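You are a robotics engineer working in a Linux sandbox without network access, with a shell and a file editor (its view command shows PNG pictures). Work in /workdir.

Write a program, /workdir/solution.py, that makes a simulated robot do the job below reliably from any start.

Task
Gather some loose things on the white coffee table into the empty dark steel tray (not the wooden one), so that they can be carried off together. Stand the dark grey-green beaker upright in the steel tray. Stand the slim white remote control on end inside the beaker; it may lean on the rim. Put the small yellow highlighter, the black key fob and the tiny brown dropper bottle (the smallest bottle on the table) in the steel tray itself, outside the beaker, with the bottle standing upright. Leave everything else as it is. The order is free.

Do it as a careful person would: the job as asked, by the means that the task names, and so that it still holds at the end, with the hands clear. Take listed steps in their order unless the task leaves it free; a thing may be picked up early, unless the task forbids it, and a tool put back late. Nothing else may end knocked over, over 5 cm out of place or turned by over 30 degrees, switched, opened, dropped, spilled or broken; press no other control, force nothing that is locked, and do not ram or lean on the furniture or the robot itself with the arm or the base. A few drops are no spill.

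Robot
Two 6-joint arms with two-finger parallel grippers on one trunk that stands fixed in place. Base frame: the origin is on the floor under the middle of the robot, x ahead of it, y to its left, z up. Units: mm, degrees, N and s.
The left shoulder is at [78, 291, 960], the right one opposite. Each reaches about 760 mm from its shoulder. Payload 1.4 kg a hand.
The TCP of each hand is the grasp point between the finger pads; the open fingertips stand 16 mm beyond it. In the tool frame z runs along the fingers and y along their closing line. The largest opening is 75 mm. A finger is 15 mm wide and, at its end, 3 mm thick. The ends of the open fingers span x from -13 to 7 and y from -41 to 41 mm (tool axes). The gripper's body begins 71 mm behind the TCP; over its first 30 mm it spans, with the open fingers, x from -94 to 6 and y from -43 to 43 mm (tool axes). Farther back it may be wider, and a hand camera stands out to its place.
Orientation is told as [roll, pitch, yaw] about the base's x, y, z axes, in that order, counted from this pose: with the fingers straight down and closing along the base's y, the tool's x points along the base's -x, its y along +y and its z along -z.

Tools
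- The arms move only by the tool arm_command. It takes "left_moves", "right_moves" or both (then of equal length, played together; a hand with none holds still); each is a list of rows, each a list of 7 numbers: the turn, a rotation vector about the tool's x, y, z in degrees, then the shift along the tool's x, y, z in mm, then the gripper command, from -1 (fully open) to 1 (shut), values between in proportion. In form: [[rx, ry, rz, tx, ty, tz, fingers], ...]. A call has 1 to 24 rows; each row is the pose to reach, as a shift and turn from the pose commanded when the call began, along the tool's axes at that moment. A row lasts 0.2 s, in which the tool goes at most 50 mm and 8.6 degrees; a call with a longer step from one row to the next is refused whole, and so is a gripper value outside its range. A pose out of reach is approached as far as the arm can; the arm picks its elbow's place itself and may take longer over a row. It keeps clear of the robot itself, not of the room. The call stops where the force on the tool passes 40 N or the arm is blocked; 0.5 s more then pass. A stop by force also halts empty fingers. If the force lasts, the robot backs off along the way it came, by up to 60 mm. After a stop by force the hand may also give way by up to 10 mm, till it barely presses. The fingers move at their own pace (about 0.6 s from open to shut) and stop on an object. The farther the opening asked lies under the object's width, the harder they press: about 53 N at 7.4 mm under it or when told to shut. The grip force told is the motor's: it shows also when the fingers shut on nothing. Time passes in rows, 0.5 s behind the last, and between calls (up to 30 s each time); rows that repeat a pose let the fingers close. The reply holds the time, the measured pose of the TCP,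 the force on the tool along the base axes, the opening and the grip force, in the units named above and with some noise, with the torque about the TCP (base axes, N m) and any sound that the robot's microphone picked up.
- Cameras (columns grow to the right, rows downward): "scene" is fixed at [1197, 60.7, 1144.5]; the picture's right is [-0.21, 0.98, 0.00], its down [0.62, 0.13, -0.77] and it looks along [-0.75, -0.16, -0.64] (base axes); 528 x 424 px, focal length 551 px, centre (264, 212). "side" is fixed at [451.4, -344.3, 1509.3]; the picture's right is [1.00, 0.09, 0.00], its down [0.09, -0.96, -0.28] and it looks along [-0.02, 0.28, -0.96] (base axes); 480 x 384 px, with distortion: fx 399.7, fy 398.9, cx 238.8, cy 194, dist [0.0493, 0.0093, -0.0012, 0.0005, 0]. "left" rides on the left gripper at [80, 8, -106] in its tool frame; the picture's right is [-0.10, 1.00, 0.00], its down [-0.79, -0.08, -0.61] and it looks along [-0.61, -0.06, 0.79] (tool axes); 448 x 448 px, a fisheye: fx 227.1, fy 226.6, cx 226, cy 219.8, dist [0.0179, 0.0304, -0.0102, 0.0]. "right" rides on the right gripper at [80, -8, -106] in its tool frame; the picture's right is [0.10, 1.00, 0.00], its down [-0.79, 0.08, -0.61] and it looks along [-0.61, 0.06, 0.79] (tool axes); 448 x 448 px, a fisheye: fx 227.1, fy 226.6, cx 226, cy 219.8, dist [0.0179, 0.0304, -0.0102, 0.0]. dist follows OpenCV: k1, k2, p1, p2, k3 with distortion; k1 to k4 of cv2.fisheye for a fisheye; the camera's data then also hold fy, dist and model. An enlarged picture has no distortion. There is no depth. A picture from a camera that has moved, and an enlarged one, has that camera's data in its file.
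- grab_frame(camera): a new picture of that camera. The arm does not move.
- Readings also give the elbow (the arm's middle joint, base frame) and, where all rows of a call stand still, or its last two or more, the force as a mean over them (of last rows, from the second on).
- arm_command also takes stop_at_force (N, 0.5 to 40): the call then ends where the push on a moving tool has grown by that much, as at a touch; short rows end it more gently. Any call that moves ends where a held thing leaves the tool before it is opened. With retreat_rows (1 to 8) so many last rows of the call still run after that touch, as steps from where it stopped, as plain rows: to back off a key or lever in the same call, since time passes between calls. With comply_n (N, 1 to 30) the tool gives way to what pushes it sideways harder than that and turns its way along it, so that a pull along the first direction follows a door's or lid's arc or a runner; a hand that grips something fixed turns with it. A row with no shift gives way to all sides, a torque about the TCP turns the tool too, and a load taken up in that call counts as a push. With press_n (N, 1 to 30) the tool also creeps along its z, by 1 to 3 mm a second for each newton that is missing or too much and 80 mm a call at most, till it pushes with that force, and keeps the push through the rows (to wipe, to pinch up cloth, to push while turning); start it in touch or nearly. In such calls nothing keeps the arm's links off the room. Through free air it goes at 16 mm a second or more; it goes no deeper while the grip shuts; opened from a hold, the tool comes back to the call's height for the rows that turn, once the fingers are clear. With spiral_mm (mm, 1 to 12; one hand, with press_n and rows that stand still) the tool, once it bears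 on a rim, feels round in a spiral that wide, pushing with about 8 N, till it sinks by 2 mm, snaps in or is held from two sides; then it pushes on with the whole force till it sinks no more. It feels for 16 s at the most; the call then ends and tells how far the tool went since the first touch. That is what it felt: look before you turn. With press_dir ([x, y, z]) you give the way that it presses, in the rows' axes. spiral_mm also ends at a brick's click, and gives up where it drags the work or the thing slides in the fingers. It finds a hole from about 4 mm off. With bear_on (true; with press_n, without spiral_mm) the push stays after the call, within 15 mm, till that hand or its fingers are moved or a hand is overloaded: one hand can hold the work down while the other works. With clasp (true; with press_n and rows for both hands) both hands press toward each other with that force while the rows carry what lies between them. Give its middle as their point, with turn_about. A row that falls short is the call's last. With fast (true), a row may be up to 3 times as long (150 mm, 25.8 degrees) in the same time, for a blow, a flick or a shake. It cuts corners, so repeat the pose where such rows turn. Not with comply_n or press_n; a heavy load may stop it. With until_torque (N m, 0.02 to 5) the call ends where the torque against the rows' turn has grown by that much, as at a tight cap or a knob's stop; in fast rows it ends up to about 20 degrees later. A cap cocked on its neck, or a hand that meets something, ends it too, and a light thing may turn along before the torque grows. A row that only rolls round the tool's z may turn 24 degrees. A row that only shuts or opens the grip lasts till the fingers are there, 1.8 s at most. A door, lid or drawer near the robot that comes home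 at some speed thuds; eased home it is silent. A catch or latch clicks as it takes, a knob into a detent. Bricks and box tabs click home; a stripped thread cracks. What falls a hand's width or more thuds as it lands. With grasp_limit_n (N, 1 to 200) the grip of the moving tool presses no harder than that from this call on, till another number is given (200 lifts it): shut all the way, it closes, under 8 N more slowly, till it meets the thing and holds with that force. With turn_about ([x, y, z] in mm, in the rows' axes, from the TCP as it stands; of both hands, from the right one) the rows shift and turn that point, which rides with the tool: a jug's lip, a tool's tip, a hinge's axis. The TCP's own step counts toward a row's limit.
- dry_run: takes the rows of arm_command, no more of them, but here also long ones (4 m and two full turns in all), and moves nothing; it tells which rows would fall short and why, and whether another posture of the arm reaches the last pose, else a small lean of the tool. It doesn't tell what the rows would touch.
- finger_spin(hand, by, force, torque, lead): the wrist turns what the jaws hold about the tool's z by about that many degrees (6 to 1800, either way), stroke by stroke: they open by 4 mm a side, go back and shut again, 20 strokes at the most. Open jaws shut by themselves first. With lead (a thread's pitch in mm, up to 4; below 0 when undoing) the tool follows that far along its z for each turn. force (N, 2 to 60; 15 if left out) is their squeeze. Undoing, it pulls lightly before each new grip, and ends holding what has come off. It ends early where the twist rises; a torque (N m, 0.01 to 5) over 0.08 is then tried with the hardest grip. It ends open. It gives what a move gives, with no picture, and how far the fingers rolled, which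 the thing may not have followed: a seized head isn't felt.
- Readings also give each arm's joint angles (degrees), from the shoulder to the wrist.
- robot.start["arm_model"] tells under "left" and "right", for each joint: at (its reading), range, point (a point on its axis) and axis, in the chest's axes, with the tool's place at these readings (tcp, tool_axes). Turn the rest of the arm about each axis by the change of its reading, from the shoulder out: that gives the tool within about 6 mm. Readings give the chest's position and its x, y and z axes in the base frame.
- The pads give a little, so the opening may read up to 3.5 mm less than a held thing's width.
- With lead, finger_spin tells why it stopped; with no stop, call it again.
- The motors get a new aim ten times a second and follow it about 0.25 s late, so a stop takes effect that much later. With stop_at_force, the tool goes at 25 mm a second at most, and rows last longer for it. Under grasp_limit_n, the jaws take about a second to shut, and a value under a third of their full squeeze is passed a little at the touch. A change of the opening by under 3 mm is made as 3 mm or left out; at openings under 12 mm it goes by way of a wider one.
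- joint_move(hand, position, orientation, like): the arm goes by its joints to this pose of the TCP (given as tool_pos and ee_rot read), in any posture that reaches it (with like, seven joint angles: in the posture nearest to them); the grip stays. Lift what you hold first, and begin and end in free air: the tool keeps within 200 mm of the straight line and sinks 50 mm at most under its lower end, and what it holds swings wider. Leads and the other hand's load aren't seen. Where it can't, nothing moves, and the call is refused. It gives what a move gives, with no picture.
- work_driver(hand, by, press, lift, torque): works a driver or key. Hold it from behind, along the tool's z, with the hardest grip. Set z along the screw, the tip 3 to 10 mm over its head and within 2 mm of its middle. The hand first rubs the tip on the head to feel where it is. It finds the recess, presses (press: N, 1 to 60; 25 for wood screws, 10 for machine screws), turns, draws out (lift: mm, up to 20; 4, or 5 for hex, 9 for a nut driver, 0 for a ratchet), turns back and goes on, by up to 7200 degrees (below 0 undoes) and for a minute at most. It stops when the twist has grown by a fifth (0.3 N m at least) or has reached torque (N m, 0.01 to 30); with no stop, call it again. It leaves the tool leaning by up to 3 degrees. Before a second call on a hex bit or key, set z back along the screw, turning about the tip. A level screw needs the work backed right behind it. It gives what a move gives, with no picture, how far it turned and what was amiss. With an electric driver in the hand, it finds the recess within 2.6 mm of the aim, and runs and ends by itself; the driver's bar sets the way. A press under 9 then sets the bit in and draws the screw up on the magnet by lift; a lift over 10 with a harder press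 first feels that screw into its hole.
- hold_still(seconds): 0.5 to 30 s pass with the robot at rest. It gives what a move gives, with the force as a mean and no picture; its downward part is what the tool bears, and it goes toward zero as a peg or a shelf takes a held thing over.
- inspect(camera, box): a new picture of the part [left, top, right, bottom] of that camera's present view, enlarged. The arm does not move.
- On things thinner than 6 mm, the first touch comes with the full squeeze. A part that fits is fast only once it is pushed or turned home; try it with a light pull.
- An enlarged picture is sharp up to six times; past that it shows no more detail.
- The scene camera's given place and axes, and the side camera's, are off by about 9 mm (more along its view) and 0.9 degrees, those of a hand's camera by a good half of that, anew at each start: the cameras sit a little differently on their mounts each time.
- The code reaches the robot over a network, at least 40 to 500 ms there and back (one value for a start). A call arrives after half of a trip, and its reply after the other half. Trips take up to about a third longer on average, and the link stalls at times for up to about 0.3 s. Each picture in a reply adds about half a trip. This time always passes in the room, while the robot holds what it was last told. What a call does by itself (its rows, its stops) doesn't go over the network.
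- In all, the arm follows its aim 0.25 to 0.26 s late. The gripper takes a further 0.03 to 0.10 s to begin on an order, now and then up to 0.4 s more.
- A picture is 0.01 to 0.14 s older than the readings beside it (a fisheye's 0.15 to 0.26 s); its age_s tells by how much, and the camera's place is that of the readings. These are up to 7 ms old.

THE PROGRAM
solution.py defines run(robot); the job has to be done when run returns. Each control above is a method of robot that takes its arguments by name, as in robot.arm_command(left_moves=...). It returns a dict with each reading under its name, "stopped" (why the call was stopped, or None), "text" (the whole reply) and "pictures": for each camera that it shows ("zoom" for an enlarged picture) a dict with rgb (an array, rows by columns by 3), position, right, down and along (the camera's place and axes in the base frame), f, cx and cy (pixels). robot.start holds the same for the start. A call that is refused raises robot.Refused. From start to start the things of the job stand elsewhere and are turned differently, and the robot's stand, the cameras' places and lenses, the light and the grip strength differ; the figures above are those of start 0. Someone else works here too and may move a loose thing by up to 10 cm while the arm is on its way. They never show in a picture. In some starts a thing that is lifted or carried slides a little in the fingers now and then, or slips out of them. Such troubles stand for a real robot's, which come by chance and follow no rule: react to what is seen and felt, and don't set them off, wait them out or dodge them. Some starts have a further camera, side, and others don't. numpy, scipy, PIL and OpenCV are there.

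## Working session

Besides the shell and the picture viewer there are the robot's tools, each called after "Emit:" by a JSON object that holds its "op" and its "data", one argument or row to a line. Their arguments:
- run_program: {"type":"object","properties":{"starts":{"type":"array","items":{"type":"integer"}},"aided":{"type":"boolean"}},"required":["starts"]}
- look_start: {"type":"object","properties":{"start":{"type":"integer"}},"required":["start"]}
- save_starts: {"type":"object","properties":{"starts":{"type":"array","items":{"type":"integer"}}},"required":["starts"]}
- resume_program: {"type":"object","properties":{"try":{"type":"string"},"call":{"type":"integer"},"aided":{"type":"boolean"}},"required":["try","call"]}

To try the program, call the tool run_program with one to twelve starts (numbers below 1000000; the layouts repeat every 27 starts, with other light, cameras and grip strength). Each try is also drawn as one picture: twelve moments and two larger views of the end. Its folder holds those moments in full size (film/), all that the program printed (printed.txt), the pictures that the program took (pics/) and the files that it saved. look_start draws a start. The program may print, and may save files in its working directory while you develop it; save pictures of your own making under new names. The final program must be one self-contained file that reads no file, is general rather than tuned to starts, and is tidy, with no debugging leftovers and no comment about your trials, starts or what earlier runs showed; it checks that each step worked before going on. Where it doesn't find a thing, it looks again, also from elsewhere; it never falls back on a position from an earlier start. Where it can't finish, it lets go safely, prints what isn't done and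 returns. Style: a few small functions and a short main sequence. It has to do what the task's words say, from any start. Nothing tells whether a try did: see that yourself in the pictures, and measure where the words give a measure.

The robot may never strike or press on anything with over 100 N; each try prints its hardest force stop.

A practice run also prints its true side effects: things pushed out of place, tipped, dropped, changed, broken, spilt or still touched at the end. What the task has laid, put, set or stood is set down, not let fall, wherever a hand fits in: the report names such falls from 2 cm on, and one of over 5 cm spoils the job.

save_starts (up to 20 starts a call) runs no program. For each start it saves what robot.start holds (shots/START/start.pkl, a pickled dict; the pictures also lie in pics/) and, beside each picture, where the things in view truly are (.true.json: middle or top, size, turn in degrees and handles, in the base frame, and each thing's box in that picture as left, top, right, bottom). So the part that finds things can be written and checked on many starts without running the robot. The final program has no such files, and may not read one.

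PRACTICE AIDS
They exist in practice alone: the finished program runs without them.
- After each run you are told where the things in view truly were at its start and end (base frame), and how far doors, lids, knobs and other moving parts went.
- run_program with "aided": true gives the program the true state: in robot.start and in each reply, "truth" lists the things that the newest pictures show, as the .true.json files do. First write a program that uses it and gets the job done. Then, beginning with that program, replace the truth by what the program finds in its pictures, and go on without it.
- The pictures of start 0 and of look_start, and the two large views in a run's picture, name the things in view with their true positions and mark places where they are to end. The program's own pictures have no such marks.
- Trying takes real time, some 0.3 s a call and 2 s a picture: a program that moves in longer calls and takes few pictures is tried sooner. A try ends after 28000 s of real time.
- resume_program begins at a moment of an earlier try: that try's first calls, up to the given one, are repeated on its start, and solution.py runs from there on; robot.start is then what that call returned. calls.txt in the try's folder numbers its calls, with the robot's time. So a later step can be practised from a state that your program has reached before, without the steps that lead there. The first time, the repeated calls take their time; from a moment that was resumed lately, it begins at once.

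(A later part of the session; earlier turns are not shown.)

```bash
cd /workdir && cat src/h_act.py src/i_main.py dev.py dv.py t20.py lg.sh sh.py use.sh build.sh
```

```text
# ---------------------------------------------------------------- handling the things

def raised(pose, height):
    return shifted(pose, max(height - pose[2, 3], 0) * UP)


def carried(world, hand):
    return [(MODEL[hand.load], world[hand.load])] if hand.load else []


def carry_along(world, hand, before):
    """Keep the load's pose in step with the hand's."""
    if hand.load:
        world[hand.load] = hand.pose @ inv(before) @ world[hand.load]


def travel(world, hand, goal):
    """Go up, across and down to the goal, just so high that the hand and its load pass over everything."""
    terrain, points = Terrain(world, hand.load), hand_points(hand.opening)
    if hand.load:
        points = np.r_[points, apply(inv(hand.pose) @ world[hand.load], thing_points(hand.load))]
    way = np.r_[hand.pose[None], path(hand.pose, goal, step=15)]
    room = 35 if gap(hand.pose, goal) > 80 else 18
    needs = [(way[:, 2, 3] + room - terrain.above(apply(way, points), margin)).max() for margin in (24, 12, 4)]
    height, before = next(need for need in needs if need < needs[-1] + 70), hand.pose
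    hand.move(raised(hand.pose, height), raised(goal, height), goal)
    hand.reach(goal)
    carry_along(world, hand, before)


def lower(hand, goal, beyond, early=12):
    """Come straight down to the goal, and at most so far beyond it. Tells whether something held the hand up."""
    hand.reach(shifted(goal, (early + 23) * UP))
    hand.move(shifted(goal, early * UP), step=12)
    heights, push = [hand.pose[2, 3]], hand.push
    while heights[-1] > goal[2, 3] + 1.5 - beyond:
        hand.move(shifted(hand.pose, (goal - hand.pose)[:3, 3] * [.4, .4, 0] - 3 * UP))
        heights.append(hand.pose[2, 3])
        if hand.push > push + 15 or len(heights) > 3 and heights[-4] - heights[-1] < 3.5:
            hand.move(shifted(hand.pose, 6 * UP))
            return True
    return False


def over(world, name, hand, pose):
    """The pose from which the hand looks at a thing before it comes down on it."""
    top = corners(MODEL[name], world[name])[:, 2].max()
    return raised(shifted(pose, 45 * UP), top + 35 + pose[2, 3] - apply(pose, hand_points(hand.opening))[:, 2].min())


def approach(world, plan):
    """Bring the hand over the thing and look. What the thing seems to be off is put down to the hand's readings."""
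    name, hand = plan.name, plan.hand
    for attempt in range(4):
        hand.grip(opening(name, plan.holds))
        hover = over(world, name, hand, world[name] @ plan.grasp)
        if attempt and gap(hover, hand.pose) < 20 and turn(hover, hand.pose) < 12:
            break
        travel(world, hand, hover)
        score, seen = sight(world, hand, name, world[name], 35)
        if score < SURE:
            del world[name]
            raise Setback(f'the {name} is not where it was')
        error = (seen - world[name])[:3, 3].clip([-22, -22, -40], [22, 22, 40])
        hand.bias, world[name] = hand.bias + error, settled(shifted(seen, -error), world[name])
        plan = choose(world, name, hand, plan.holds, plan.places)
        if not plan:
            return None
    travel(world, hand, over(world, name, hand, world[name] @ plan.grasp))
    return plan


def check_load(world, hand):
    """See that the thing is in the hand, and how it sits there."""
    name = hand.load
    pic = hand.look(surroundings(name, world[name], 12), between=name != 'beaker')
    score, seen = match(pic, name, world[name], 12, [8, 4, 8, 3, 4, 3], {1.0, STEEL}, hand.pose)
    if score < .25 or abs(hand.opening - (5 if name == 'beaker' else SIZE[name][1])) > 4:
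        raise Setback(f'the {name} is not in the hand')
    world[name] = seen


def pick_up(world, plan):
    name, hand = plan.name, plan.hand
    goal = world[name] @ plan.grasp
    lower(hand, goal, 15 * lies(name, world[name]))
    hand.grip(0)
    hand.load, hand.taken_at, before = name, hand.read, hand.pose
    hand.move(shifted(hand.pose, 40 * UP), step=12)
    world[name] = shifted(world[name], (before - goal)[2, 3] * UP)
    carry_along(world, hand, before)
    check_load(world, hand)


def sight_tray(world, hand):
    """Tell from the tray where the hand truly is."""
    pic, before = hand.look(behind=carried(world, hand)), hand.pose
    score, seen = refine(pic, MODEL['tray'], world['tray'], [15, 15, 10, 3, 3, 2], (10, 6, 3, 1.8),
                         pivot=level(before, before[2, 3]), axes=LOOK_DOWN)
    if score > .22:
        hand.is_at(world['tray'] @ inv(seen) @ before)
        carry_along(world, hand, before)
    return score > .22


def replan(world, plan):
    """The plan for the thing as it now sits in the hand."""
    new = choose(world, plan.name, plan.hand, as_held, plan.places, keep=plan.goal)
    if not new:
        raise Setback(f'there is no place for the {plan.name} as it is held')
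    return new


def release(world, plan):
    name, hand = plan.name, plan.hand
    lower(hand, plan.goal @ plan.grasp, 20)
    hand.grip(OPENING[name])
    hand.load, world[name] = None, plan.goal
    hand.move(over(world, name, hand, hand.pose), step=12)


def put_down(world, plan):
    """Carry the thing over its place, make sure where that is, and set it down."""
    hand, sure = plan.hand, False
    for _ in range(5):
        plan = replan(world, plan)
        hover = shifted(plan.goal @ plan.grasp, 60 * UP)
        sure = sure and gap(hover, hand.pose) < 25
        travel(world, hand, hover)
        if sure:
            return release(world, plan)
        check_load(world, hand)
        sure = sight_tray(world, hand) or not in_tray(world, plan.goal)
    raise Setback('the tray is not where it was')


def insert(world, plan):
    """Stand the remote in the beaker, which the camera sees past it only from behind and aside."""
    hand = plan.hand
    for back in (100, 30, 30, 30):
        plan = replan(world, plan)
        goal = plan.goal @ plan.grasp
        travel(world, hand, shifted(goal, frame(yaw=heading(goal))[:3, :3] @ [-back, 70 * SIDES[hand.side], 130]))
        check_load(world, hand)
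        score, seen = sight(world, hand, 'beaker', world['beaker'], 15 + back / 3, carried(world, hand))
        if score < .25:
            raise Setback('the beaker is not where it was')
        error = (seen - world['beaker'])[:3, 3]
        hand.bias, world['remote'] = hand.bias + error, shifted(world['remote'], -error)
        if back < 100:
            plan = replan(world, plan)
            travel(world, hand, shifted(plan.goal @ plan.grasp, 138 * UP))
            before = hand.pose
            if not lower(hand, shifted(plan.goal @ plan.grasp, 80 * UP), 0, early=35):
                return release(world, plan)
            hand.move(before)
    raise Setback('the remote does not go into the beaker')


def slide(world, plan):
    """Bend the soft wrist so that a fingertip bears on the thing, and draw it along."""
    name, hand = plan.name, plan.hand
    lower(hand, world[name] @ plan.grasp, 15)
    wrist = frame(*apply(hand.pose, [[44, 0, 240]])[0], yaw=bearing(hand.side, hand.pose))
    start, way = hand.pose, (plan.goal - world[name])[:3, 3]
    bent = wrist @ frame(pitch=15) @ inv(wrist) @ start
    hand.move(bent, shifted(bent, way), shifted(start, way), shifted(start, way + 50 * UP), step=8)
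    world[name] = plan.goal


def confirm(world, hand, name):
    """See that the thing has come to rest where it was meant to."""
    score, seen = sight(world, hand, name, world[name], 25)
    if score < SURE:
        del world[name]
        raise Setback(f'the {name} did not come to rest as it should')
    world[name] = settled(seen, world[name])


def confirm_remote(world, hand):
    travel(world, hand, shifted(hand.pose, frame(yaw=heading(hand.pose))[:3, :3] @ [-100, 0, 40]))
    sight(world, hand, 'beaker', world['beaker'], 45)


def let_go(world, hand):
    """Put back whatever the hand still holds, and lift the hand clear."""
    name, taken_at, hand.taken_at = hand.load, hand.taken_at, None
    if name and taken_at is not None and hand.opening > 2:
        travel(world, hand, shifted(hand.as_true(taken_at), 50 * UP))
        lower(hand, hand.as_true(taken_at), 20)
    if name:
        hand.load = None
        world.pop(name)
        hand.grip(OPENING[name])
    hand.move(shifted(hand.pose, 60 * UP))
# ---------------------------------------------------------------- the job

def carry_out(world, plan):
    plan = approach(world, plan)
    if not plan:
        return
    if plan.holds is presses:
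        slide(world, plan)
        confirm(world, plan.hand, plan.name)
    elif plan.places is in_beaker:
        pick_up(world, plan)
        insert(world, plan)
        confirm_remote(world, plan.hand)
    else:
        pick_up(world, plan)
        put_down(world, plan)
        confirm(world, plan.hand, plan.name)


def run(robot):
    hands = [Hand(robot, side) for side in ('right', 'left')]
    world = {'tray': frame(540, -25, RIM), 'edge': np.inf, 'by': None,
             'clutter': {side: [outline(900, 800, 740, 450, 400 * sign)] for side, sign in SIDES.items()}}
    for hand in hands:
        hand.calibrate()
    hand, fresh, upset = hands[0], False, False
    for _ in range(30):
        try:
            if upset:
                let_go(world, hand)
                world['by'], fresh, upset = None, False, False
            plan = world['by'] and next_plan(world, hands)
            if plan and plan.hand is world['by']:
                hand, fresh = plan.hand, False
                carry_out(world, plan)
            elif plan or not fresh:
                hand, fresh = plan.hand if plan else hand, True
                survey(world, hands if hand is hands[0] else hands[::-1])
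            else:
                break
        except Setback as trouble:
            print(trouble)
            upset = True
    undone = [name for name in SIZE if not finished(world, name)]
    print('Not in place: ' + ', '.join(undone) if undone else 'Everything is in the tray.')
# dev wrapper: logs the program's steps to out.txt, pictures to log.pkl / sheet*.jpg
from dv import *
import dv, traceback
G=vars(dv); LOG=[]; IMS=[]; S={}
def P(*a): print(*a,file=S['f'],flush=True)
def N(p): return '['+' '.join(f'{v:.0f}' for v in numbers(p))+']'
def V(v): return '['+' '.join(f'{x:.1f}' for x in v)+']'
def wrap(owner,name):
    def deco(fn):
        get=(lambda:G[name]) if owner is None else (lambda:getattr(owner,name)); orig=get()
        new=lambda *a,**k: fn(orig,*a,**k)
        if owner is None: G[name]=new
        else: setattr(owner,name,new)
    return deco
class Spy:
    def __init__(s,r): s.r=r; s.start=r.start; s.Refused=r.Refused; s.n=0; s.truth=r.start.get('truth')
    def __getattr__(s,k):
        def call(**kw):
            s.n+=1; t0=time.time(); x=getattr(s.r,k)(**kw); S['T'][k]=S['T'].get(k,0)+time.time()-t0
            if s.n>S['max']: raise SystemError('too long')
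            if x.get('truth'): s.truth=x['truth']
            t=x.get('text','')
            for l in t.split('\n'):
                if any(w in l.lower() for w in('sound','heard','thud','fell short','left the')): P('   !!',s.n,l[:200])
            if x.get('stopped'): P('   !! stopped',s.n,x['stopped'])
            return x
        return call
def tru(name):
    try:
        t=[t for t in S['r'].truth if t['name']==NAME[name] and 'centre' in t][0]
        return f"true {t['centre']} y{t['yaw']:.0f} h{t['foot_top_z'][1]-t['foot_top_z'][0]:.0f}"
    except Exception: return ''
def show(pic,model,pose,txt):
    im=(bright(pic.rgb)*(.6+.4*pic.seen[...,None])).astype(np.uint8); overlay(pic,model,pose,im)
    im=cv2.resize(im[::-1,::-1],(224,224),interpolation=cv2.INTER_AREA); cv2.putText(im,f'{len(LOG)} {txt}',(2,14),0,.5,(255,255,0),1); IMS.append(im)
@wrap(Hand,'look')
def _(f,h,*a,**k):
    S['pic']=f(h,*a,**k); S['hp']=h.pose; S['h']=h; return S['pic']
def keep(kind,**k):
    LOG.append(dict(kind=kind,pic=tuple(S['pic']),hand=S['hp'],call=S['r'].n,truth=S['r'].truth,**k))
@wrap(None,'match')
def _(f,pic,name,pose,doubt,play,shades,pivot=None):
    s,p=f(pic,name,pose,doubt,play,shades,pivot); who=sys._getframe(2).f_code.co_name
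    if who=='sight': who=sys._getframe(3).f_code.co_name
    show(pic,MODEL[name],p,f'{who[:5]} {name[:3]} {s:.2f}'); h=S['h']
    if pivot is None: txt=f'{N(p)} d{V(np.r_[(p-pose)[:3,3],numbers(p@inv(pose))[3:]])}'
    else: txt=f'{N(p)} in{N(inv(pivot)@pose)}>{N(inv(pivot)@p)} op {h.opening:.1f}'
    P(f'  #{len(LOG)} c{S["r"].n} {who} {name[:4]} {s:.2f} {txt}',tru(name))
    keep(who,name=name,pose=pose,fit=p,score=s,shades=shades,doubt=doubt,play=play,opening=h.opening); return s,p
@wrap(None,'find_tray')
def _(f,pic):
    s,p=f(pic); show(pic,MODEL['tray'],p,f'tray {s:.2f}'); P(f' #{len(LOG)} c{S["r"].n} tray {s:.2f} {N(p)}',tru('tray')); keep('tray',fit=p,score=s); return s,p
@wrap(None,'take_bearings')
def _(f,world,h,seen):
    f(world,h,seen); P('   ',h.side,'tray',N(world['tray']),'bias',V(h.bias),V(Rotation.from_matrix(h.tilt).as_rotvec(degrees=True)))
@wrap(None,'refine')
def _(f,*a,**k):
    S['last']=f(*a,**k); return S['last']
@wrap(None,'sight_tray')
def _(f,world,h):
    b=h.bias; ok=f(world,h); p=S['hp']@inv(h.pose)@world['tray']; s=S['last'][0]
    show(S['pic'],MODEL['tray'],p,f'tray {s:.2f}'); P(f'  #{len(LOG)} c{S["r"].n} tray {s:.2f} bias',V(b),'->',V(h.bias),V(Rotation.from_matrix(h.tilt).as_rotvec(degrees=True))); keep('near_tray',pose=world['tray'],fit=p,score=s); return ok
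@wrap(Hand,'send')
def _(f,h,steps):
    b=h.pose; f(h,steps); S.setdefault('tr',[]).append(f'{(h.pose-b)[2,3]:.0f}/{h.push:.0f}')
@wrap(None,'lower')
def _(f,h,goal,beyond,early=12):
    S['tr']=[]; t=f(h,goal,beyond,early); P(f'  c{S["r"].n} lower {N(goal)} off {V((numbers(h.pose)-numbers(goal))[:3])} {"touch" if t else "free"} slack {h.slack(h.pose):.0f}',*S['tr'][-8:])
    if early>12 and S['r'].truth:
        S['r'].grab_frame(camera=h.side); P('     entry',tru('remote'),tru('beaker'))
    return t
@wrap(None,'approach')
def _(f,world,p):
    P(f'c{S["r"].n} t{time.time()-S["t"]:.0f} PLAN {p.hand.side} {p.name} {p.places.__name__} cost {p.cost:.0f} from {N(world[p.name]@p.grasp)} to {N(p.goal@p.grasp)}')
    return f(world,p)
@wrap(Hand,'calibrate')
def _(f,h):
    f(h); P(h.side,'mount',V(h.mount[:3,3]))
G['print']=lambda *a: (P('>>',*a),print(*a))
def run(robot,fn=None):
    S.update(T={},max=900,f=open('out.txt','w'),r=Spy(robot),t=time.time()); LOG.clear(); IMS.clear()
    try: (fn or dv.run)(S['r'])
    except Exception: P(traceback.format_exc())
    P(f'end c{S["r"].n} t{time.time()-S["t"]:.0f} cpu{time.process_time():.0f}',{k:round(v) for k,v in S['T'].items()})
    pickle.dump(LOG,open('log.pkl','wb'))
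    for i in range(0,len(IMS),42): mont(IMS[i:i+42],7,f'sheet{i//42}.jpg')
# dev helpers: loads the src parts into this namespace
import glob,pickle,time,sys,os
for _f in sorted(glob.glob('/workdir/src/[a-y]_*.py')): exec(compile(open(_f).read(),_f,'exec'))
from mont import mont
np.set_printoptions(precision=1,suppress=True,linewidth=200)
NAME={'remote':'remote control','fob':'key fob','highlighter':'small highlighter','bottle':'dropper bottle','beaker':'dark green beaker','tray':'steel tray'}
def true_pose(T,k):
    t=[t for t in T if t['name']==NAME[k] and 'centre' in t][0]
    if k=='tray': return frame(*t['centre'][:2],RIM,yaw=(t['yaw']+180)%180-90)
    P=frame(*t['centre'][:2],t['foot_top_z'][0]+SIZE[k][2]/2,yaw=t['yaw'] if k not in('bottle','beaker') else 0)
    return P@frame(-12) if k=='fob' else P
def bright(im): return (255*(im/255)**.6).astype(np.uint8)
def overlay(pic,model,T,im,col=(255,0,0)):
    for pts0,c,marks in model:
        for pts in [pts0]+[f[0] for f in marks]:
            cv2.polylines(im,[cv2.convexHull((project(pic,apply(T,pts)).clip(-1e4,1e4)*16).astype(np.int32))],True,col,1,cv2.LINE_AA,4)
def hand_of(r,h): return frame(*r[h+'_tool_pos'],*r[h+'_ee_rot'])
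def pics(pat):
    for f in sorted(glob.glob(pat)):
        last={}
        for tag,r in pickle.load(open(f,'rb')):
            last={**last,**r}
            if tag!='start':
                for c,p in r.get('pictures',{}).items(): yield f.split('/')[1],tag,picture(p),last
def numbers(pose):
    """The inverse of frame()."""
    r = pose[:3, :3]
    angles = np.arctan2([r[2, 1], -r[2, 0], r[1, 0]], [r[2, 2], np.hypot(r[0, 0], r[1, 0]), r[0, 0]])
    return np.r_[pose[:3, 3], np.degrees(angles)]


from dv import *
from tr import truth
def scene_tray(pic):
    view=window(pic,outline(700,700,RIM,540),4,LOOK_DOWN)
    found=search(view,MODEL['tray'],frame(540,0,RIM,yaw=np.arange(-30,31,3)))
    second=distinct(found,2,60)[1][0]
    return (*refine(pic,MODEL['tray'],found[0][1],[20,20,8,0,0,5],(4,2),axes=LOOK_DOWN),found[0][0],second)
if __name__=='__main__':
  ims=[];E=[]
  for n in range(int(sys.argv[1]),40,2):
    st=pickle.load(open(f'shots/{n}/start.pkl','rb')); pic=picture(st['pictures']['scene']); t0=time.time()
    s,p,s1,s2=scene_tray(pic); tt=true_pose(list(truth(n).values()),'tray')
    way=(p-pic.pose)[:3,3]; q=shifted(p,way*(RIM-p[2,3])/way[2])
    print(n,f'{s:.2f} ({s1:.2f} {s2:.2f})',(numbers(p)-numbers(tt))[[0,1,2,5]],(q-tt)[:2,3],pic.rgb.shape,pic.pose[:3,3].round(),f'{time.time()-t0:.1f}',flush=True)
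    im=bright(pic.rgb).copy(); overlay(pic,MODEL['tray'],p,im); ims.append(cv2.resize(im,(528,424)))
  if sys.argv[1]=='0': mont(ims[:9],3,'v/a.jpg')
#!/bin/bash
# compact log: without survey lines unless -a
if [ "$2" = -a ]; then cat runs/$1*/out.txt; else grep -v -e ' locate ' -e '^ #' -e 'mount' runs/$1*/out.txt; fi | sed -e 's/ true \[/ T[/' -e 's/\.0\b//g' -e 's/-0\b/0/g' -e 's/, / /g' | cut -c1-190
# sh.py RUN i j k ... : shows logged looks with their fits
from dv import *
ims=[]
for a in sys.argv[1:]:
    if not a.isdigit(): L=pickle.load(open(glob.glob(f'runs/{a}*')[0]+'/log.pkl','rb')); continue
    e=L[int(a)]; pic=Picture(*e['pic']); im=(bright(pic.rgb)*(.7+.3*pic.seen[...,None])).astype(np.uint8); m=MODEL[e.get('name','tray')]
    if 'pose' in e and 'name' in e: overlay(pic,m,e['pose'],im,(0,255,0))
    overlay(pic,m,e['fit'],im); im=cv2.resize(im[::-1,::-1],(400,400),interpolation=cv2.INTER_AREA); cv2.putText(im,f"{a} {e['score']:.2f}",(2,14),0,.5,(255,255,0),1); ims.append(im)
mont(ims,min(len(ims),4 if len(ims)>6 else 3),'v/a.jpg')
#!/bin/bash
# makes solution.py a stub for a dev module
printf "import sys; sys.path.insert(0,'/workdir')\nfrom ${1:-dev} import run\n" > /workdir/solution.py
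#!/bin/bash
# concatenates the parts into one file (default solution.py)
python3 - "$1" <<'PY'
import glob,sys
parts=[open(f).read().strip('\n') for f in sorted(glob.glob('/workdir/src/[a-y]_*.py'))]
open(sys.argv[1] or '/workdir/solution.py','w').write('\n\n\n'.join(parts)+'\n')
PY
```

```bash
cd /workdir && ./lg.sh 018_start10 | head -70; echo ------; ./lg.sh 018_start6 | head -60
```

```text
    right tray [603 -98 473 0 0 2] bias [0 0 -2.5] [-1.1 4.3 0.1]
    right tray [601 -106 473 0 0 1] bias [0 0 -2.3] [0.7 5.6 0.1]
    left tray [598 -144 473 0 0 2] bias [0 0 6.9] [-1.6 4.2 0.1]
    left tray [595 -145 473 0 0 2] bias [0 0 6.2] [0.8 4.6 0.1]
c41 t148 PLAN left bottle tray_places cost 14 from [365 113 462 0 -30 15] to [454 -81 466 0 -30 -43]
  #12 c46 approach bott 0.62 [383 127 447 -3 6 0] d[12.9 12.6 -13.9 -2.7 5.6 0.1] T[380 140 459] y-90 h68
  c55 lower [364 113 461 0 -40 15] off [0.1 0.3 -1.9] free slack 18 -51/3 -22/4 -4/5 -3/4 -3/2 -2/4 -4/3
  #13 c59 check_load bott 0.48 [359 122 507 -3 3 7] in[4 0 -4 -12 39 -19]>[12 1 11 -10 42 -10] op 25.9 T[372 145 490] y-91 h69
  #14 c63 check_load bott 0.48 [457 -76 525 0 1 -50] in[11 2 11 -10 42 -10]>[12 0 11 -9 43 -9] op 25.9 T[473 -42 504] y-149 h71
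  #15 c65 tray 0.24 bias [12.9 12.6 -7.7] -> [12.6 19.9 3.1] [6.7 5.1 2]
  c76 lower [457 -84 449 4 -43 -42] off [3.6 -3.2 10.7] touch slack 6 -19/8 1/3 -20/0 -4/6 -1/6 0/7 0/7 1/-3
  #16 c80 confirm bott 0.58 [469 -90 470 1 2 -45] d[11.3 -5 5.7 2.6 0.4 0] T[482 -53 463] y-147 h68
c80 t253 PLAN left highlighter tray_places cost 45 from [438 95 445 10 -35 -68] to [491 -47 449 10 -35 -84]
  #17 c85 approach high 0.72 [446 77 432 2 6 -59] d[-5.3 5.8 1.4 5.9 0.7 3.3] T[463 97 431] y-62 h12
  c100 lower [437 94 445 10 -35 -65] off [0.6 0.9 0.9] touch slack 16 -4/6 -3/4 -3/5 -3/6 -1/10 -1/15 -1/16 1/3
  #18 c104 check_load high 0.43 [444 78 463 11 15 -52] in[13 -3 -26 -8 36 0]>[15 1 -24 8 51 8] op 21.2 T[457 104 459] y-60 h17
>> there is no place for the highlighter as it is held
  c119 lower [439 94 446 10 -36 -65] off [2.4 -1.7 0.2] touch slack 16 -2/5 -4/3 -2/3 -2/4 -2/3 0/9 0/19 1/-1
    left tray [597 -137 473 0 0 2] bias [0 0 3.8] [0.3 4.7 0.1]
    right tray [599 -113 473 0 0 0] bias [0 0 -3.9] [0.9 6 0.1]
c146 t372 PLAN right bottle corner_cleared cost 5 from [473 -45 467 0 -15 -2] to [491 -175 467 0 -15 -42]
  #27 c151 approach bott 0.72 [479 -32 468 2 3 -47] d[1.1 13.5 3.9 3.4 0.1 0.1] T[482 -53 463] y-147 h68
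  c158 lower [473 -45 467 0 -15 -2] off [0.2 0.3 0.8] free slack 8 -49/8 -25/-3 -2/8 -4/5 -3/5 -3/4
  #28 c162 check_load bott 0.47 [472 -54 490 -3 3 -43] in[5 2 -3 -10 11 -46]>[9 0 -6 -11 15 -42] op 26.6 T[472 -59 489] y-147 h70
  #29 c166 check_load bott 0.48 [496 -178 523 -1 0 -62] in[9 0 -7 -11 15 -42]>[11 0 -8 -12 15 -42] op 26.6 T[491 -170 523] y-166 h70
  #30 c168 tray 0.53 bias [1.1 13.5 0] -> [7.7 -3.7 0.8] [-3.4 4.7 -1.4]
  c181 lower [483 -173 469 -1 -19 -23] off [5.1 1.6 -3.5] touch slack 21 -2/4 -4/3 -3/5 -3/0 -1/6 0/10 0/9 1/-1
  #31 c185 confirm bott 0.56 [495 -176 462 -4 3 -63] d[0.6 2.6 -2.4 0.7 4.8 0.4] T[502 -185 463] y-165 h68
    left tray [599 -138 473 0 0 2] bias [0 0 5.7] [0.3 4.2 0]
c200 t489 PLAN left highlighter tray_places cost 18 from [450 101 445 10 -35 -66] to [466 -71 449 10 -35 -84]
  #36 c204 approach high 0.21 [462 111 408 -6 7 -64] d[-1.7 33.2 -22.7 3.2 9 -3.6] T[569 85 431] y-59 h12
>> the highlighter is not where it was
    left tray [596 -142 473 0 0 2] bias [0 0 4.3] [0.3 4.5 0]
c216 t528 PLAN left highlighter tray_places cost 18 from [541 84 445 10 -35 -64] to [463 -75 449 10 -35 -84]
  #41 c220 approach high 0.72 [568 71 430 -1 -2 -58] d[12.1 9.2 0.6 -1.9 0.1 0.3] T[569 85 431] y-59 h12
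  c232 lower [541 84 445 10 -35 -64] off [0.7 -1.3 3.3] touch slack 8 -23/3 -3/2 -3/6 -2/8 -1/11 -1/13 -1/14 2/1
  #42 c236 check_load high 0.43 [539 74 464 8 11 -57] in[14 -1 -27 -7 35 0]>[11 0 -18 1 45 1] op 21.2 T[556 91 456] y-59 h18
>> there is no place for the highlighter as it is held
  c254 lower [541 84 447 9 -35 -64] off [4.3 0.9 0.9] touch slack 7 -5/2 -6/5 -1/6 -3/5 -2/10 0/8 0/8 1/-9
    left tray [595 -140 473 0 0 2] bias [0 0 4.1] [0.2 4.6 0]
c269 t631 PLAN left highlighter tray_places cost 17 from [544 83 445 10 -35 -64] to [462 -73 449 10 -35 -84]
  #47 c273 approach high 0.72 [572 68 430 -1 -1 -58] d[12.9 6.9 0.5 -1.8 0.2 0] T[573 82 431] y-59 h12
  c281 lower [544 83 445 10 -35 -64] off [0.5 0.1 4.3] touch slack 7 -12/6 -22/-4 -4/6 -3/6 -2/7 -1/13 1/6
  #48 c285 check_load high 0.44 [543 74 469 3 13 -55] in[15 1 -28 -7 35 0]>[10 0 -17 -2 47 3] op 21.2 T[560 85 461] y-59 h17
>> there is no place for the highlighter as it is held
  c298 lower [542 84 448 9 -34 -64] off [3.1 -1.6 0] touch slack 7 -3/5 -3/10 -3/5 -3/6 -2/11 0/10 0/14 1/-5
    left tray [600 -141 473 0 0 2] bias [0 0 5.7] [0.4 4.1 0]
c311 t726 PLAN left highlighter tray_places cost 18 from [548 80 445 10 -35 -63] to [468 -67 449 10 -35 -64]
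  #53 c314 approach high 0.72 [572 67 430 -1 -1 -58] d[8.6 9.1 0.9 -1.7 0.3 0.7] T[573 81 431] y-59 h12
  c327 lower [548 80 445 10 -35 -64] off [2.1 -1.8 2.1] touch slack 6 -22/7 -3/6 -3/9 -3/6 -1/8 0/9 -1/12 1/-2
  #54 c331 check_load high 0.43 [549 64 462 6 11 -57] in[13 3 -27 -7 35 0]>[15 -1 -22 0 44 0] op 21.2 T[560 84 457] y-59 h18
>> there is no place for the highlighter as it is held
  c349 lower [546 78 445 8 -35 -63] off [4.5 -1.2 0.6] touch slack 5 -2/4 -4/6 -3/6 -4/8 0/8 0/10 -1/12 2/-6
    left tray [595 -140 473 0 0 2] bias [0 0 4] [0.3 4.5 0]
c361 t819 PLAN left highlighter tray_places cost 17 from [546 75 445 10 -35 -62] to [462 -73 449 10 -35 -84]
  #59 c365 approach high 0.69 [572 61 433 1 -2 -57] d[10.4 8.3 1.8 0.6 -1.8 0.5] T[576 76 431] y-58 h12
  c375 lower [546 75 445 10 -35 -63] off [0.9 -1.3 1.5] touch slack 6 -23/9 -3/6 -3/7 -3/10 0/9 -1/12 -1/12 1/-1
  #60 c379 check_load high 0.44 [545 64 463 9 12 -55] in[14 2 -27 -7 35 0]>[12 0 -17 2 46 1] op 21.2 T[562 77 457] y-58 h17
>> there is no place for the highlighter as it is held
  c392 lower [545 74 445 9 -35 -62] off [4.2 -1.5 0.5] touch slack 5 -26/6 -4/7 -3/6 -3/7 0/6 0/12 0/9 1/-5
    left tray [598 -143 473 0 0 2] bias [0 0 6.2] [0.7 4.4 0.1]
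c405 t905 PLAN left highlighter tray_places cost 19 from [550 67 445 10 -35 -61] to [467 -69 449 10 -35 -64]
  #65 c409 approach high 0.68 [576 55 430 2 -3 -56] d[9.9 10.3 -1.3 -1.2 -3.5 0.6] T[578 70 431] y-57 h12
  c419 lower [550 67 445 10 -35 -62] off [3.9 -1.4 3.3] touch slack 4 -9/6 -24/4 -4/7 -3/11 -3/12 0/3 2/11 0/-6
  #66 c423 check_load high 0.47 [554 51 462 4 10 -54] in[13 -2 -27 -8 36 0]>[14 -1 -24 -3 44 1] op 21.2 T[565 74 457] y-57 h17
>> there is no place for the highlighter as it is held
  c435 lower [551 67 447 10 -35 -62] off [3.6 -1 1] touch slack 4 -22/9 -4/8 -2/10 -4/9 -2/8 -1/9 0/13 2/-8
    left tray [592 -137 473 0 0 2] bias [0 0 0.2] [0.2 4.9 0]
c447 t983 PLAN left highlighter tray_places cost 19 from [551 71 445 10 -35 -63] to [459 -71 449 10 -35 -83]
  #71 c450 approach high 0.65 [578 57 437 3 -2 -57] d[11.6 7.4 6.1 0.1 -3 0.2] T[581 68 431] y-58 h12
------
    right tray [475 65 473 0 0 8] bias [0 0 -4.5] [-2.3 0.3 0.2]
    right tray [464 94 473 0 0 7] bias [0 0 5.2] [0 1 0]
    left tray [458 65 473 0 0 2] bias [0 0 -7.8] [-2 -1.9 0.2]
c31 t109 PLAN left bottle tray_places cost 5 from [325 338 464 0 -10 0] to [456 129 468 0 -10 2]
  #9 c35 approach bott 0.42 [332 338 450 -1 4 0] d[2.6 0.4 -10.4 -1.4 3.8 0] T[330 340 459] y-90 h68
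  c42 lower [325 338 464 0 -10 0] off [2.2 0.1 0.3] free slack 24 -48/3 -24/3 -3/2 -3/3 -2/2 -3/3
  #10 c46 check_load bott 0.38 [321 337 503 0 2 9] in[2 1 -4 0 11 0]>[2 1 5 2 11 10] op 27.1 T[324 338 492] y-90 h68
  #11 c50 check_load bott 0.31 [462 130 525 0 0 11] in[2 1 5 2 11 10]>[3 1 4 2 11 9] op 27.1 T[460 128 515] y-88 h68
  #12 c52 tray 0.39 bias [2.6 0.4 -18.2] -> [18.6 16 -13.9] [0.4 -1.9 0.1]
  c64 lower [449 129 459 0 -12 3] off [3.3 -2.1 4] touch slack 10 -21/-2 -4/5 -3/4 -3/8 0/5 0/10 0/8 1/-4
  #13 c68 confirm bott 0.58 [452 128 467 4 4 12] d[1.2 0.9 2.3 3.1 5 0.2] T[468 140 463] y-87 h68
c68 t184 PLAN left highlighter tray_places cost 5 from [481 273 442 0 -15 -15] to [334 50 446 0 -15 -98]
  #14 c74 approach high 0.62 [475 270 436 0 1 -16] d[-10.8 -2.7 4.8 0.7 0.8 0.2] T[492 282 431] y-13 h12
  c86 lower [481 273 442 0 -15 -16] off [0.5 0.1 6.3] touch slack 12 -14/6 -23/5 -3/4 -3/6 0/8 0/11 0/1
  #15 c90 check_load high 0.56 [479 273 460 1 1 -15] in[0 -3 -12 -1 15 0]>[2 0 -21 1 15 0] op 21.1 T[482 287 462] y-13 h14
  #16 c94 check_load high 0.58 [334 56 496 -2 2 -99] in[2 0 -21 1 15 0]>[1 0 -20 -1 18 0] op 21.1 T[340 72 497] y-96 h14
  #17 c96 tray 0.24 bias [7.7 13.4 -9.1] -> [11.8 8.3 -13.7] [0.8 -1.3 0.9]
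  c107 lower [334 63 454 1 -18 -98] off [1 0.6 5.6] touch slack 22 0/2 -20/4 -4/3 -3/2 -1/5 0/9 0/12 1/3
  #18 c111 confirm high 0.69 [331 58 438 1 4 -96] d[-2 1.9 3.5 3.7 -1.1 2.6] T[340 67 435] y-94 h12
c111 t251 PLAN left fob nearer_places cost 8 from [620 319 483 46 -23 -79] to [460 319 483 46 -23 -79]
  #19 c117 approach fob 0.62 [627 324 434 3 2 -3] d[7.6 16.5 1.7 3.3 2.3 1.7] T[642 325 432] y-2 h15
  c128 lower [620 319 483 46 -23 -79] off [1.3 0.2 0] touch slack 2 -25/9 -3/6 -3/5 -3/6 -3/10 0/8 0/11 0/0
  #20 c132 confirm fob 0.03 [442 323 405 17 10 -9] d[-17.6 15.3 -27.8 17 9.5 -7] T[638 326 432] y-2 h15
>> the fob did not come to rest as it should
    left tray [456 61 473 0 0 1] bias [0 0 -4] [-2.5 -1.7 0.2]
c143 t316 PLAN left fob tray_places cost 10 from [584 306 441 0 -45 -4] to [385 121 445 0 -45 -79]
  #25 c149 approach fob 0.63 [634 327 423 -1 1 -4] d[21.5 23.2 -9.6 0.6 0.6 0.8] T[638 326 432] y-2 h15
c149 t327 PLAN left fob nearer_places cost 8 from [573 274 460 0 -50 -29] to [413 274 460 0 -50 -29]
  #26 c154 approach fob 0.58 [613 301 434 0 -1 -4] d[1.1 -4 1.2 0.3 0.7 0.2] T[638 326 432] y-2 h15
  c173 lower [573 274 460 0 -50 -29] off [2.4 0 -1.9] touch slack 3 -4/5 -2/5 -3/5 -4/6 -2/5 0/5 -1/7 0/-4
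  #27 c177 confirm fob 0.00 [452 305 432 0 0 -4] d[0 0 0 0 0 0] T[638 326 432] y-2 h15
>> the fob did not come to rest as it should
    left tray [453 64 473 0 0 2] bias [0 0 -8] [-2.3 -1.2 0.1]
c188 t393 PLAN left fob tray_places cost 11 from [583 309 442 0 -40 -4] to [381 134 446 0 -40 -78]
  #32 c194 approach fob 0.64 [633 327 426 0 2 -4] d[22.3 19.3 -6.1 0.2 1.6 0.3] T[638 326 432] y-2 h15
c194 t403 PLAN left fob nearer_places cost 9 from [573 276 460 0 -46 -29] to [423 286 460 0 -46 -29]
  #33 c199 approach fob 0.61 [612 304 434 0 0 -4] d[1.3 -3.1 1.2 0.2 0.4 0] T[638 326 432] y-2 h15
  c214 lower [573 276 460 0 -46 -29] off [2.3 1.1 0.3] touch slack 4 -26/6 -2/6 -3/9 -4/6 0/6 0/6 0/1 0/-7
  #34 c218 confirm fob 0.62 [455 320 432 0 1 -3] d[-5.8 2.9 0 0 0.6 0.9] T[484 342 432] y-1 h15
c218 t447 PLAN left fob tray_places cost 7 from [451 320 442 0 -10 -3] to [398 81 446 0 -10 -98]
  #35 c224 approach fob 0.68 [447 325 438 -2 4 -4] d[-7.8 4.6 5 -1.3 4.3 0.6] T[484 342 432] y-1 h15
  c240 lower [451 321 442 0 -10 -4] off [0.5 0.6 6.8] touch slack 14 -3/2 -2/2 -4/7 -3/4 -1/10 0/8 0/10 0/0
  #36 c244 check_load fob 0.61 [447 318 456 -1 2 -4] in[3 1 -10 0 11 0]>[5 0 -21 -1 12 0] op 33.3 T[471 338 460] y-1 h16
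  #37 c249 check_load fob 0.67 [400 78 497 0 0 -99] in[5 0 -21 -1 12 0]>[4 0 -20 -1 13 0] op 33.3 T[412 90 499] y-96 h18
  #38 c251 tray 0.30 bias [15.5 20.9 -7.8] -> [21.3 8.7 -8.8] [0.7 -2.5 0.9]
  c261 lower [399 85 456 1 -13 -99] off [2.2 0.6 0.8] touch slack 16 -25/4 -5/-4 -2/4 -3/5 -3/7 0/5 0/8 0/0
  #39 c265 confirm fob 0.68 [397 81 436 1 3 -96] d[-1.1 3.2 0.7 2.4 -1.4 1.8] T[414 76 436] y-93 h15
    right tray [465 91 473 0 0 7] bias [0 0 4.9] [0.1 0.7 0]
c281 t572 PLAN right beaker tray_places cost 5 from [605 -207 526 6 -30 -3] to [524 24 530 6 -30 4]
  #46 c286 approach beak 0.70 [621 -189 474 0 -2 0] d[10.7 -21.4 -4.9 0.5 -2.2 0] T[616 -190 479] y162 h108
  #47 c290 approach beak 0.74 [610 -171 478 0 -2 0] d[0 -2.9 0.6 0.3 -2.3 0] T[616 -190 479] y162 h108
  c302 lower [605 -207 526 6 -30 -3] off [0.4 0.2 1.1] free slack 10 -11/7 -13/5 -21/7 -3/5 -2/2 -4/5 -3/5
  #48 c306 check_load beak 0.49 [592 -167 497 3 0 0] in[-20 35 -46 -5 30 0]>[-17 38 -47 -2 27 0] op 4.6 T[596 -194 496] y158 h117
  #49 c313 check_load beak 0.53 [507 58 540 0 1 -15] in[-17 38 -48 -2 27 0]>[-19 36 -45 -2 28 -1] op 4.6 T[519 26 538] y144 h112
  #50 c315 tray 0.37 bias [10.8 -24.3 0.5] -> [-9 -17.6 -5.2] [-1.3 5 -1.7]
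  c329 lower [504 26 530 2 -28 -10] off [4.1 2.1 6.8] touch slack 16 -14/5 -2/4 -5/3 -2/6 -2/3 -1/6 0/5 0/-5
  #51 c333 confirm beak 0.60 [518 65 488 -1 3 -10] d[4.3 3.5 4.9 0.6 3 0] T[517 41 483] y148 h108
c333 t689 PLAN right remote in_beaker cost 9 from [369 -281 442 0 25 -62] to [511 61 553 0 -65 30]
  #52 c339 approach remo 0.79 [340 -240 433 -2 -1 -64] d[-5 -4.7 0.1 -1.8 1.2 -2.3] T[340 -255 433] y-64 h17
  c352 lower [367 -282 442 0 25 -64] off [0.4 0.3 6.2] touch slack 10 1/4 -21/7 -4/7 -3/5 0/5 0/6 -1/10 1/-2
```

```bash
cd /workdir; ls runs runs/018_start10
```

```text
runs:
003_start0
004_start1
005_start0
006_start11
006_start13
006_start17
006_start2
006_start5
006_start9
007_start15
007_start17
007_start9
008_start9
009_start17
009_start9
010_start15
010_start9
011_start19
011_start5
012_start1
013_start1
014_start18
015_start2
015_start6
016_start2
017_start2
018_start10
018_start12
018_start18
018_start6

runs/018_start10:
calls.txt
film
film.png
log.pkl
out.txt
pics
printed.txt
sheet0.jpg
sheet1.jpg
sheet2.jpg
solution.py
```

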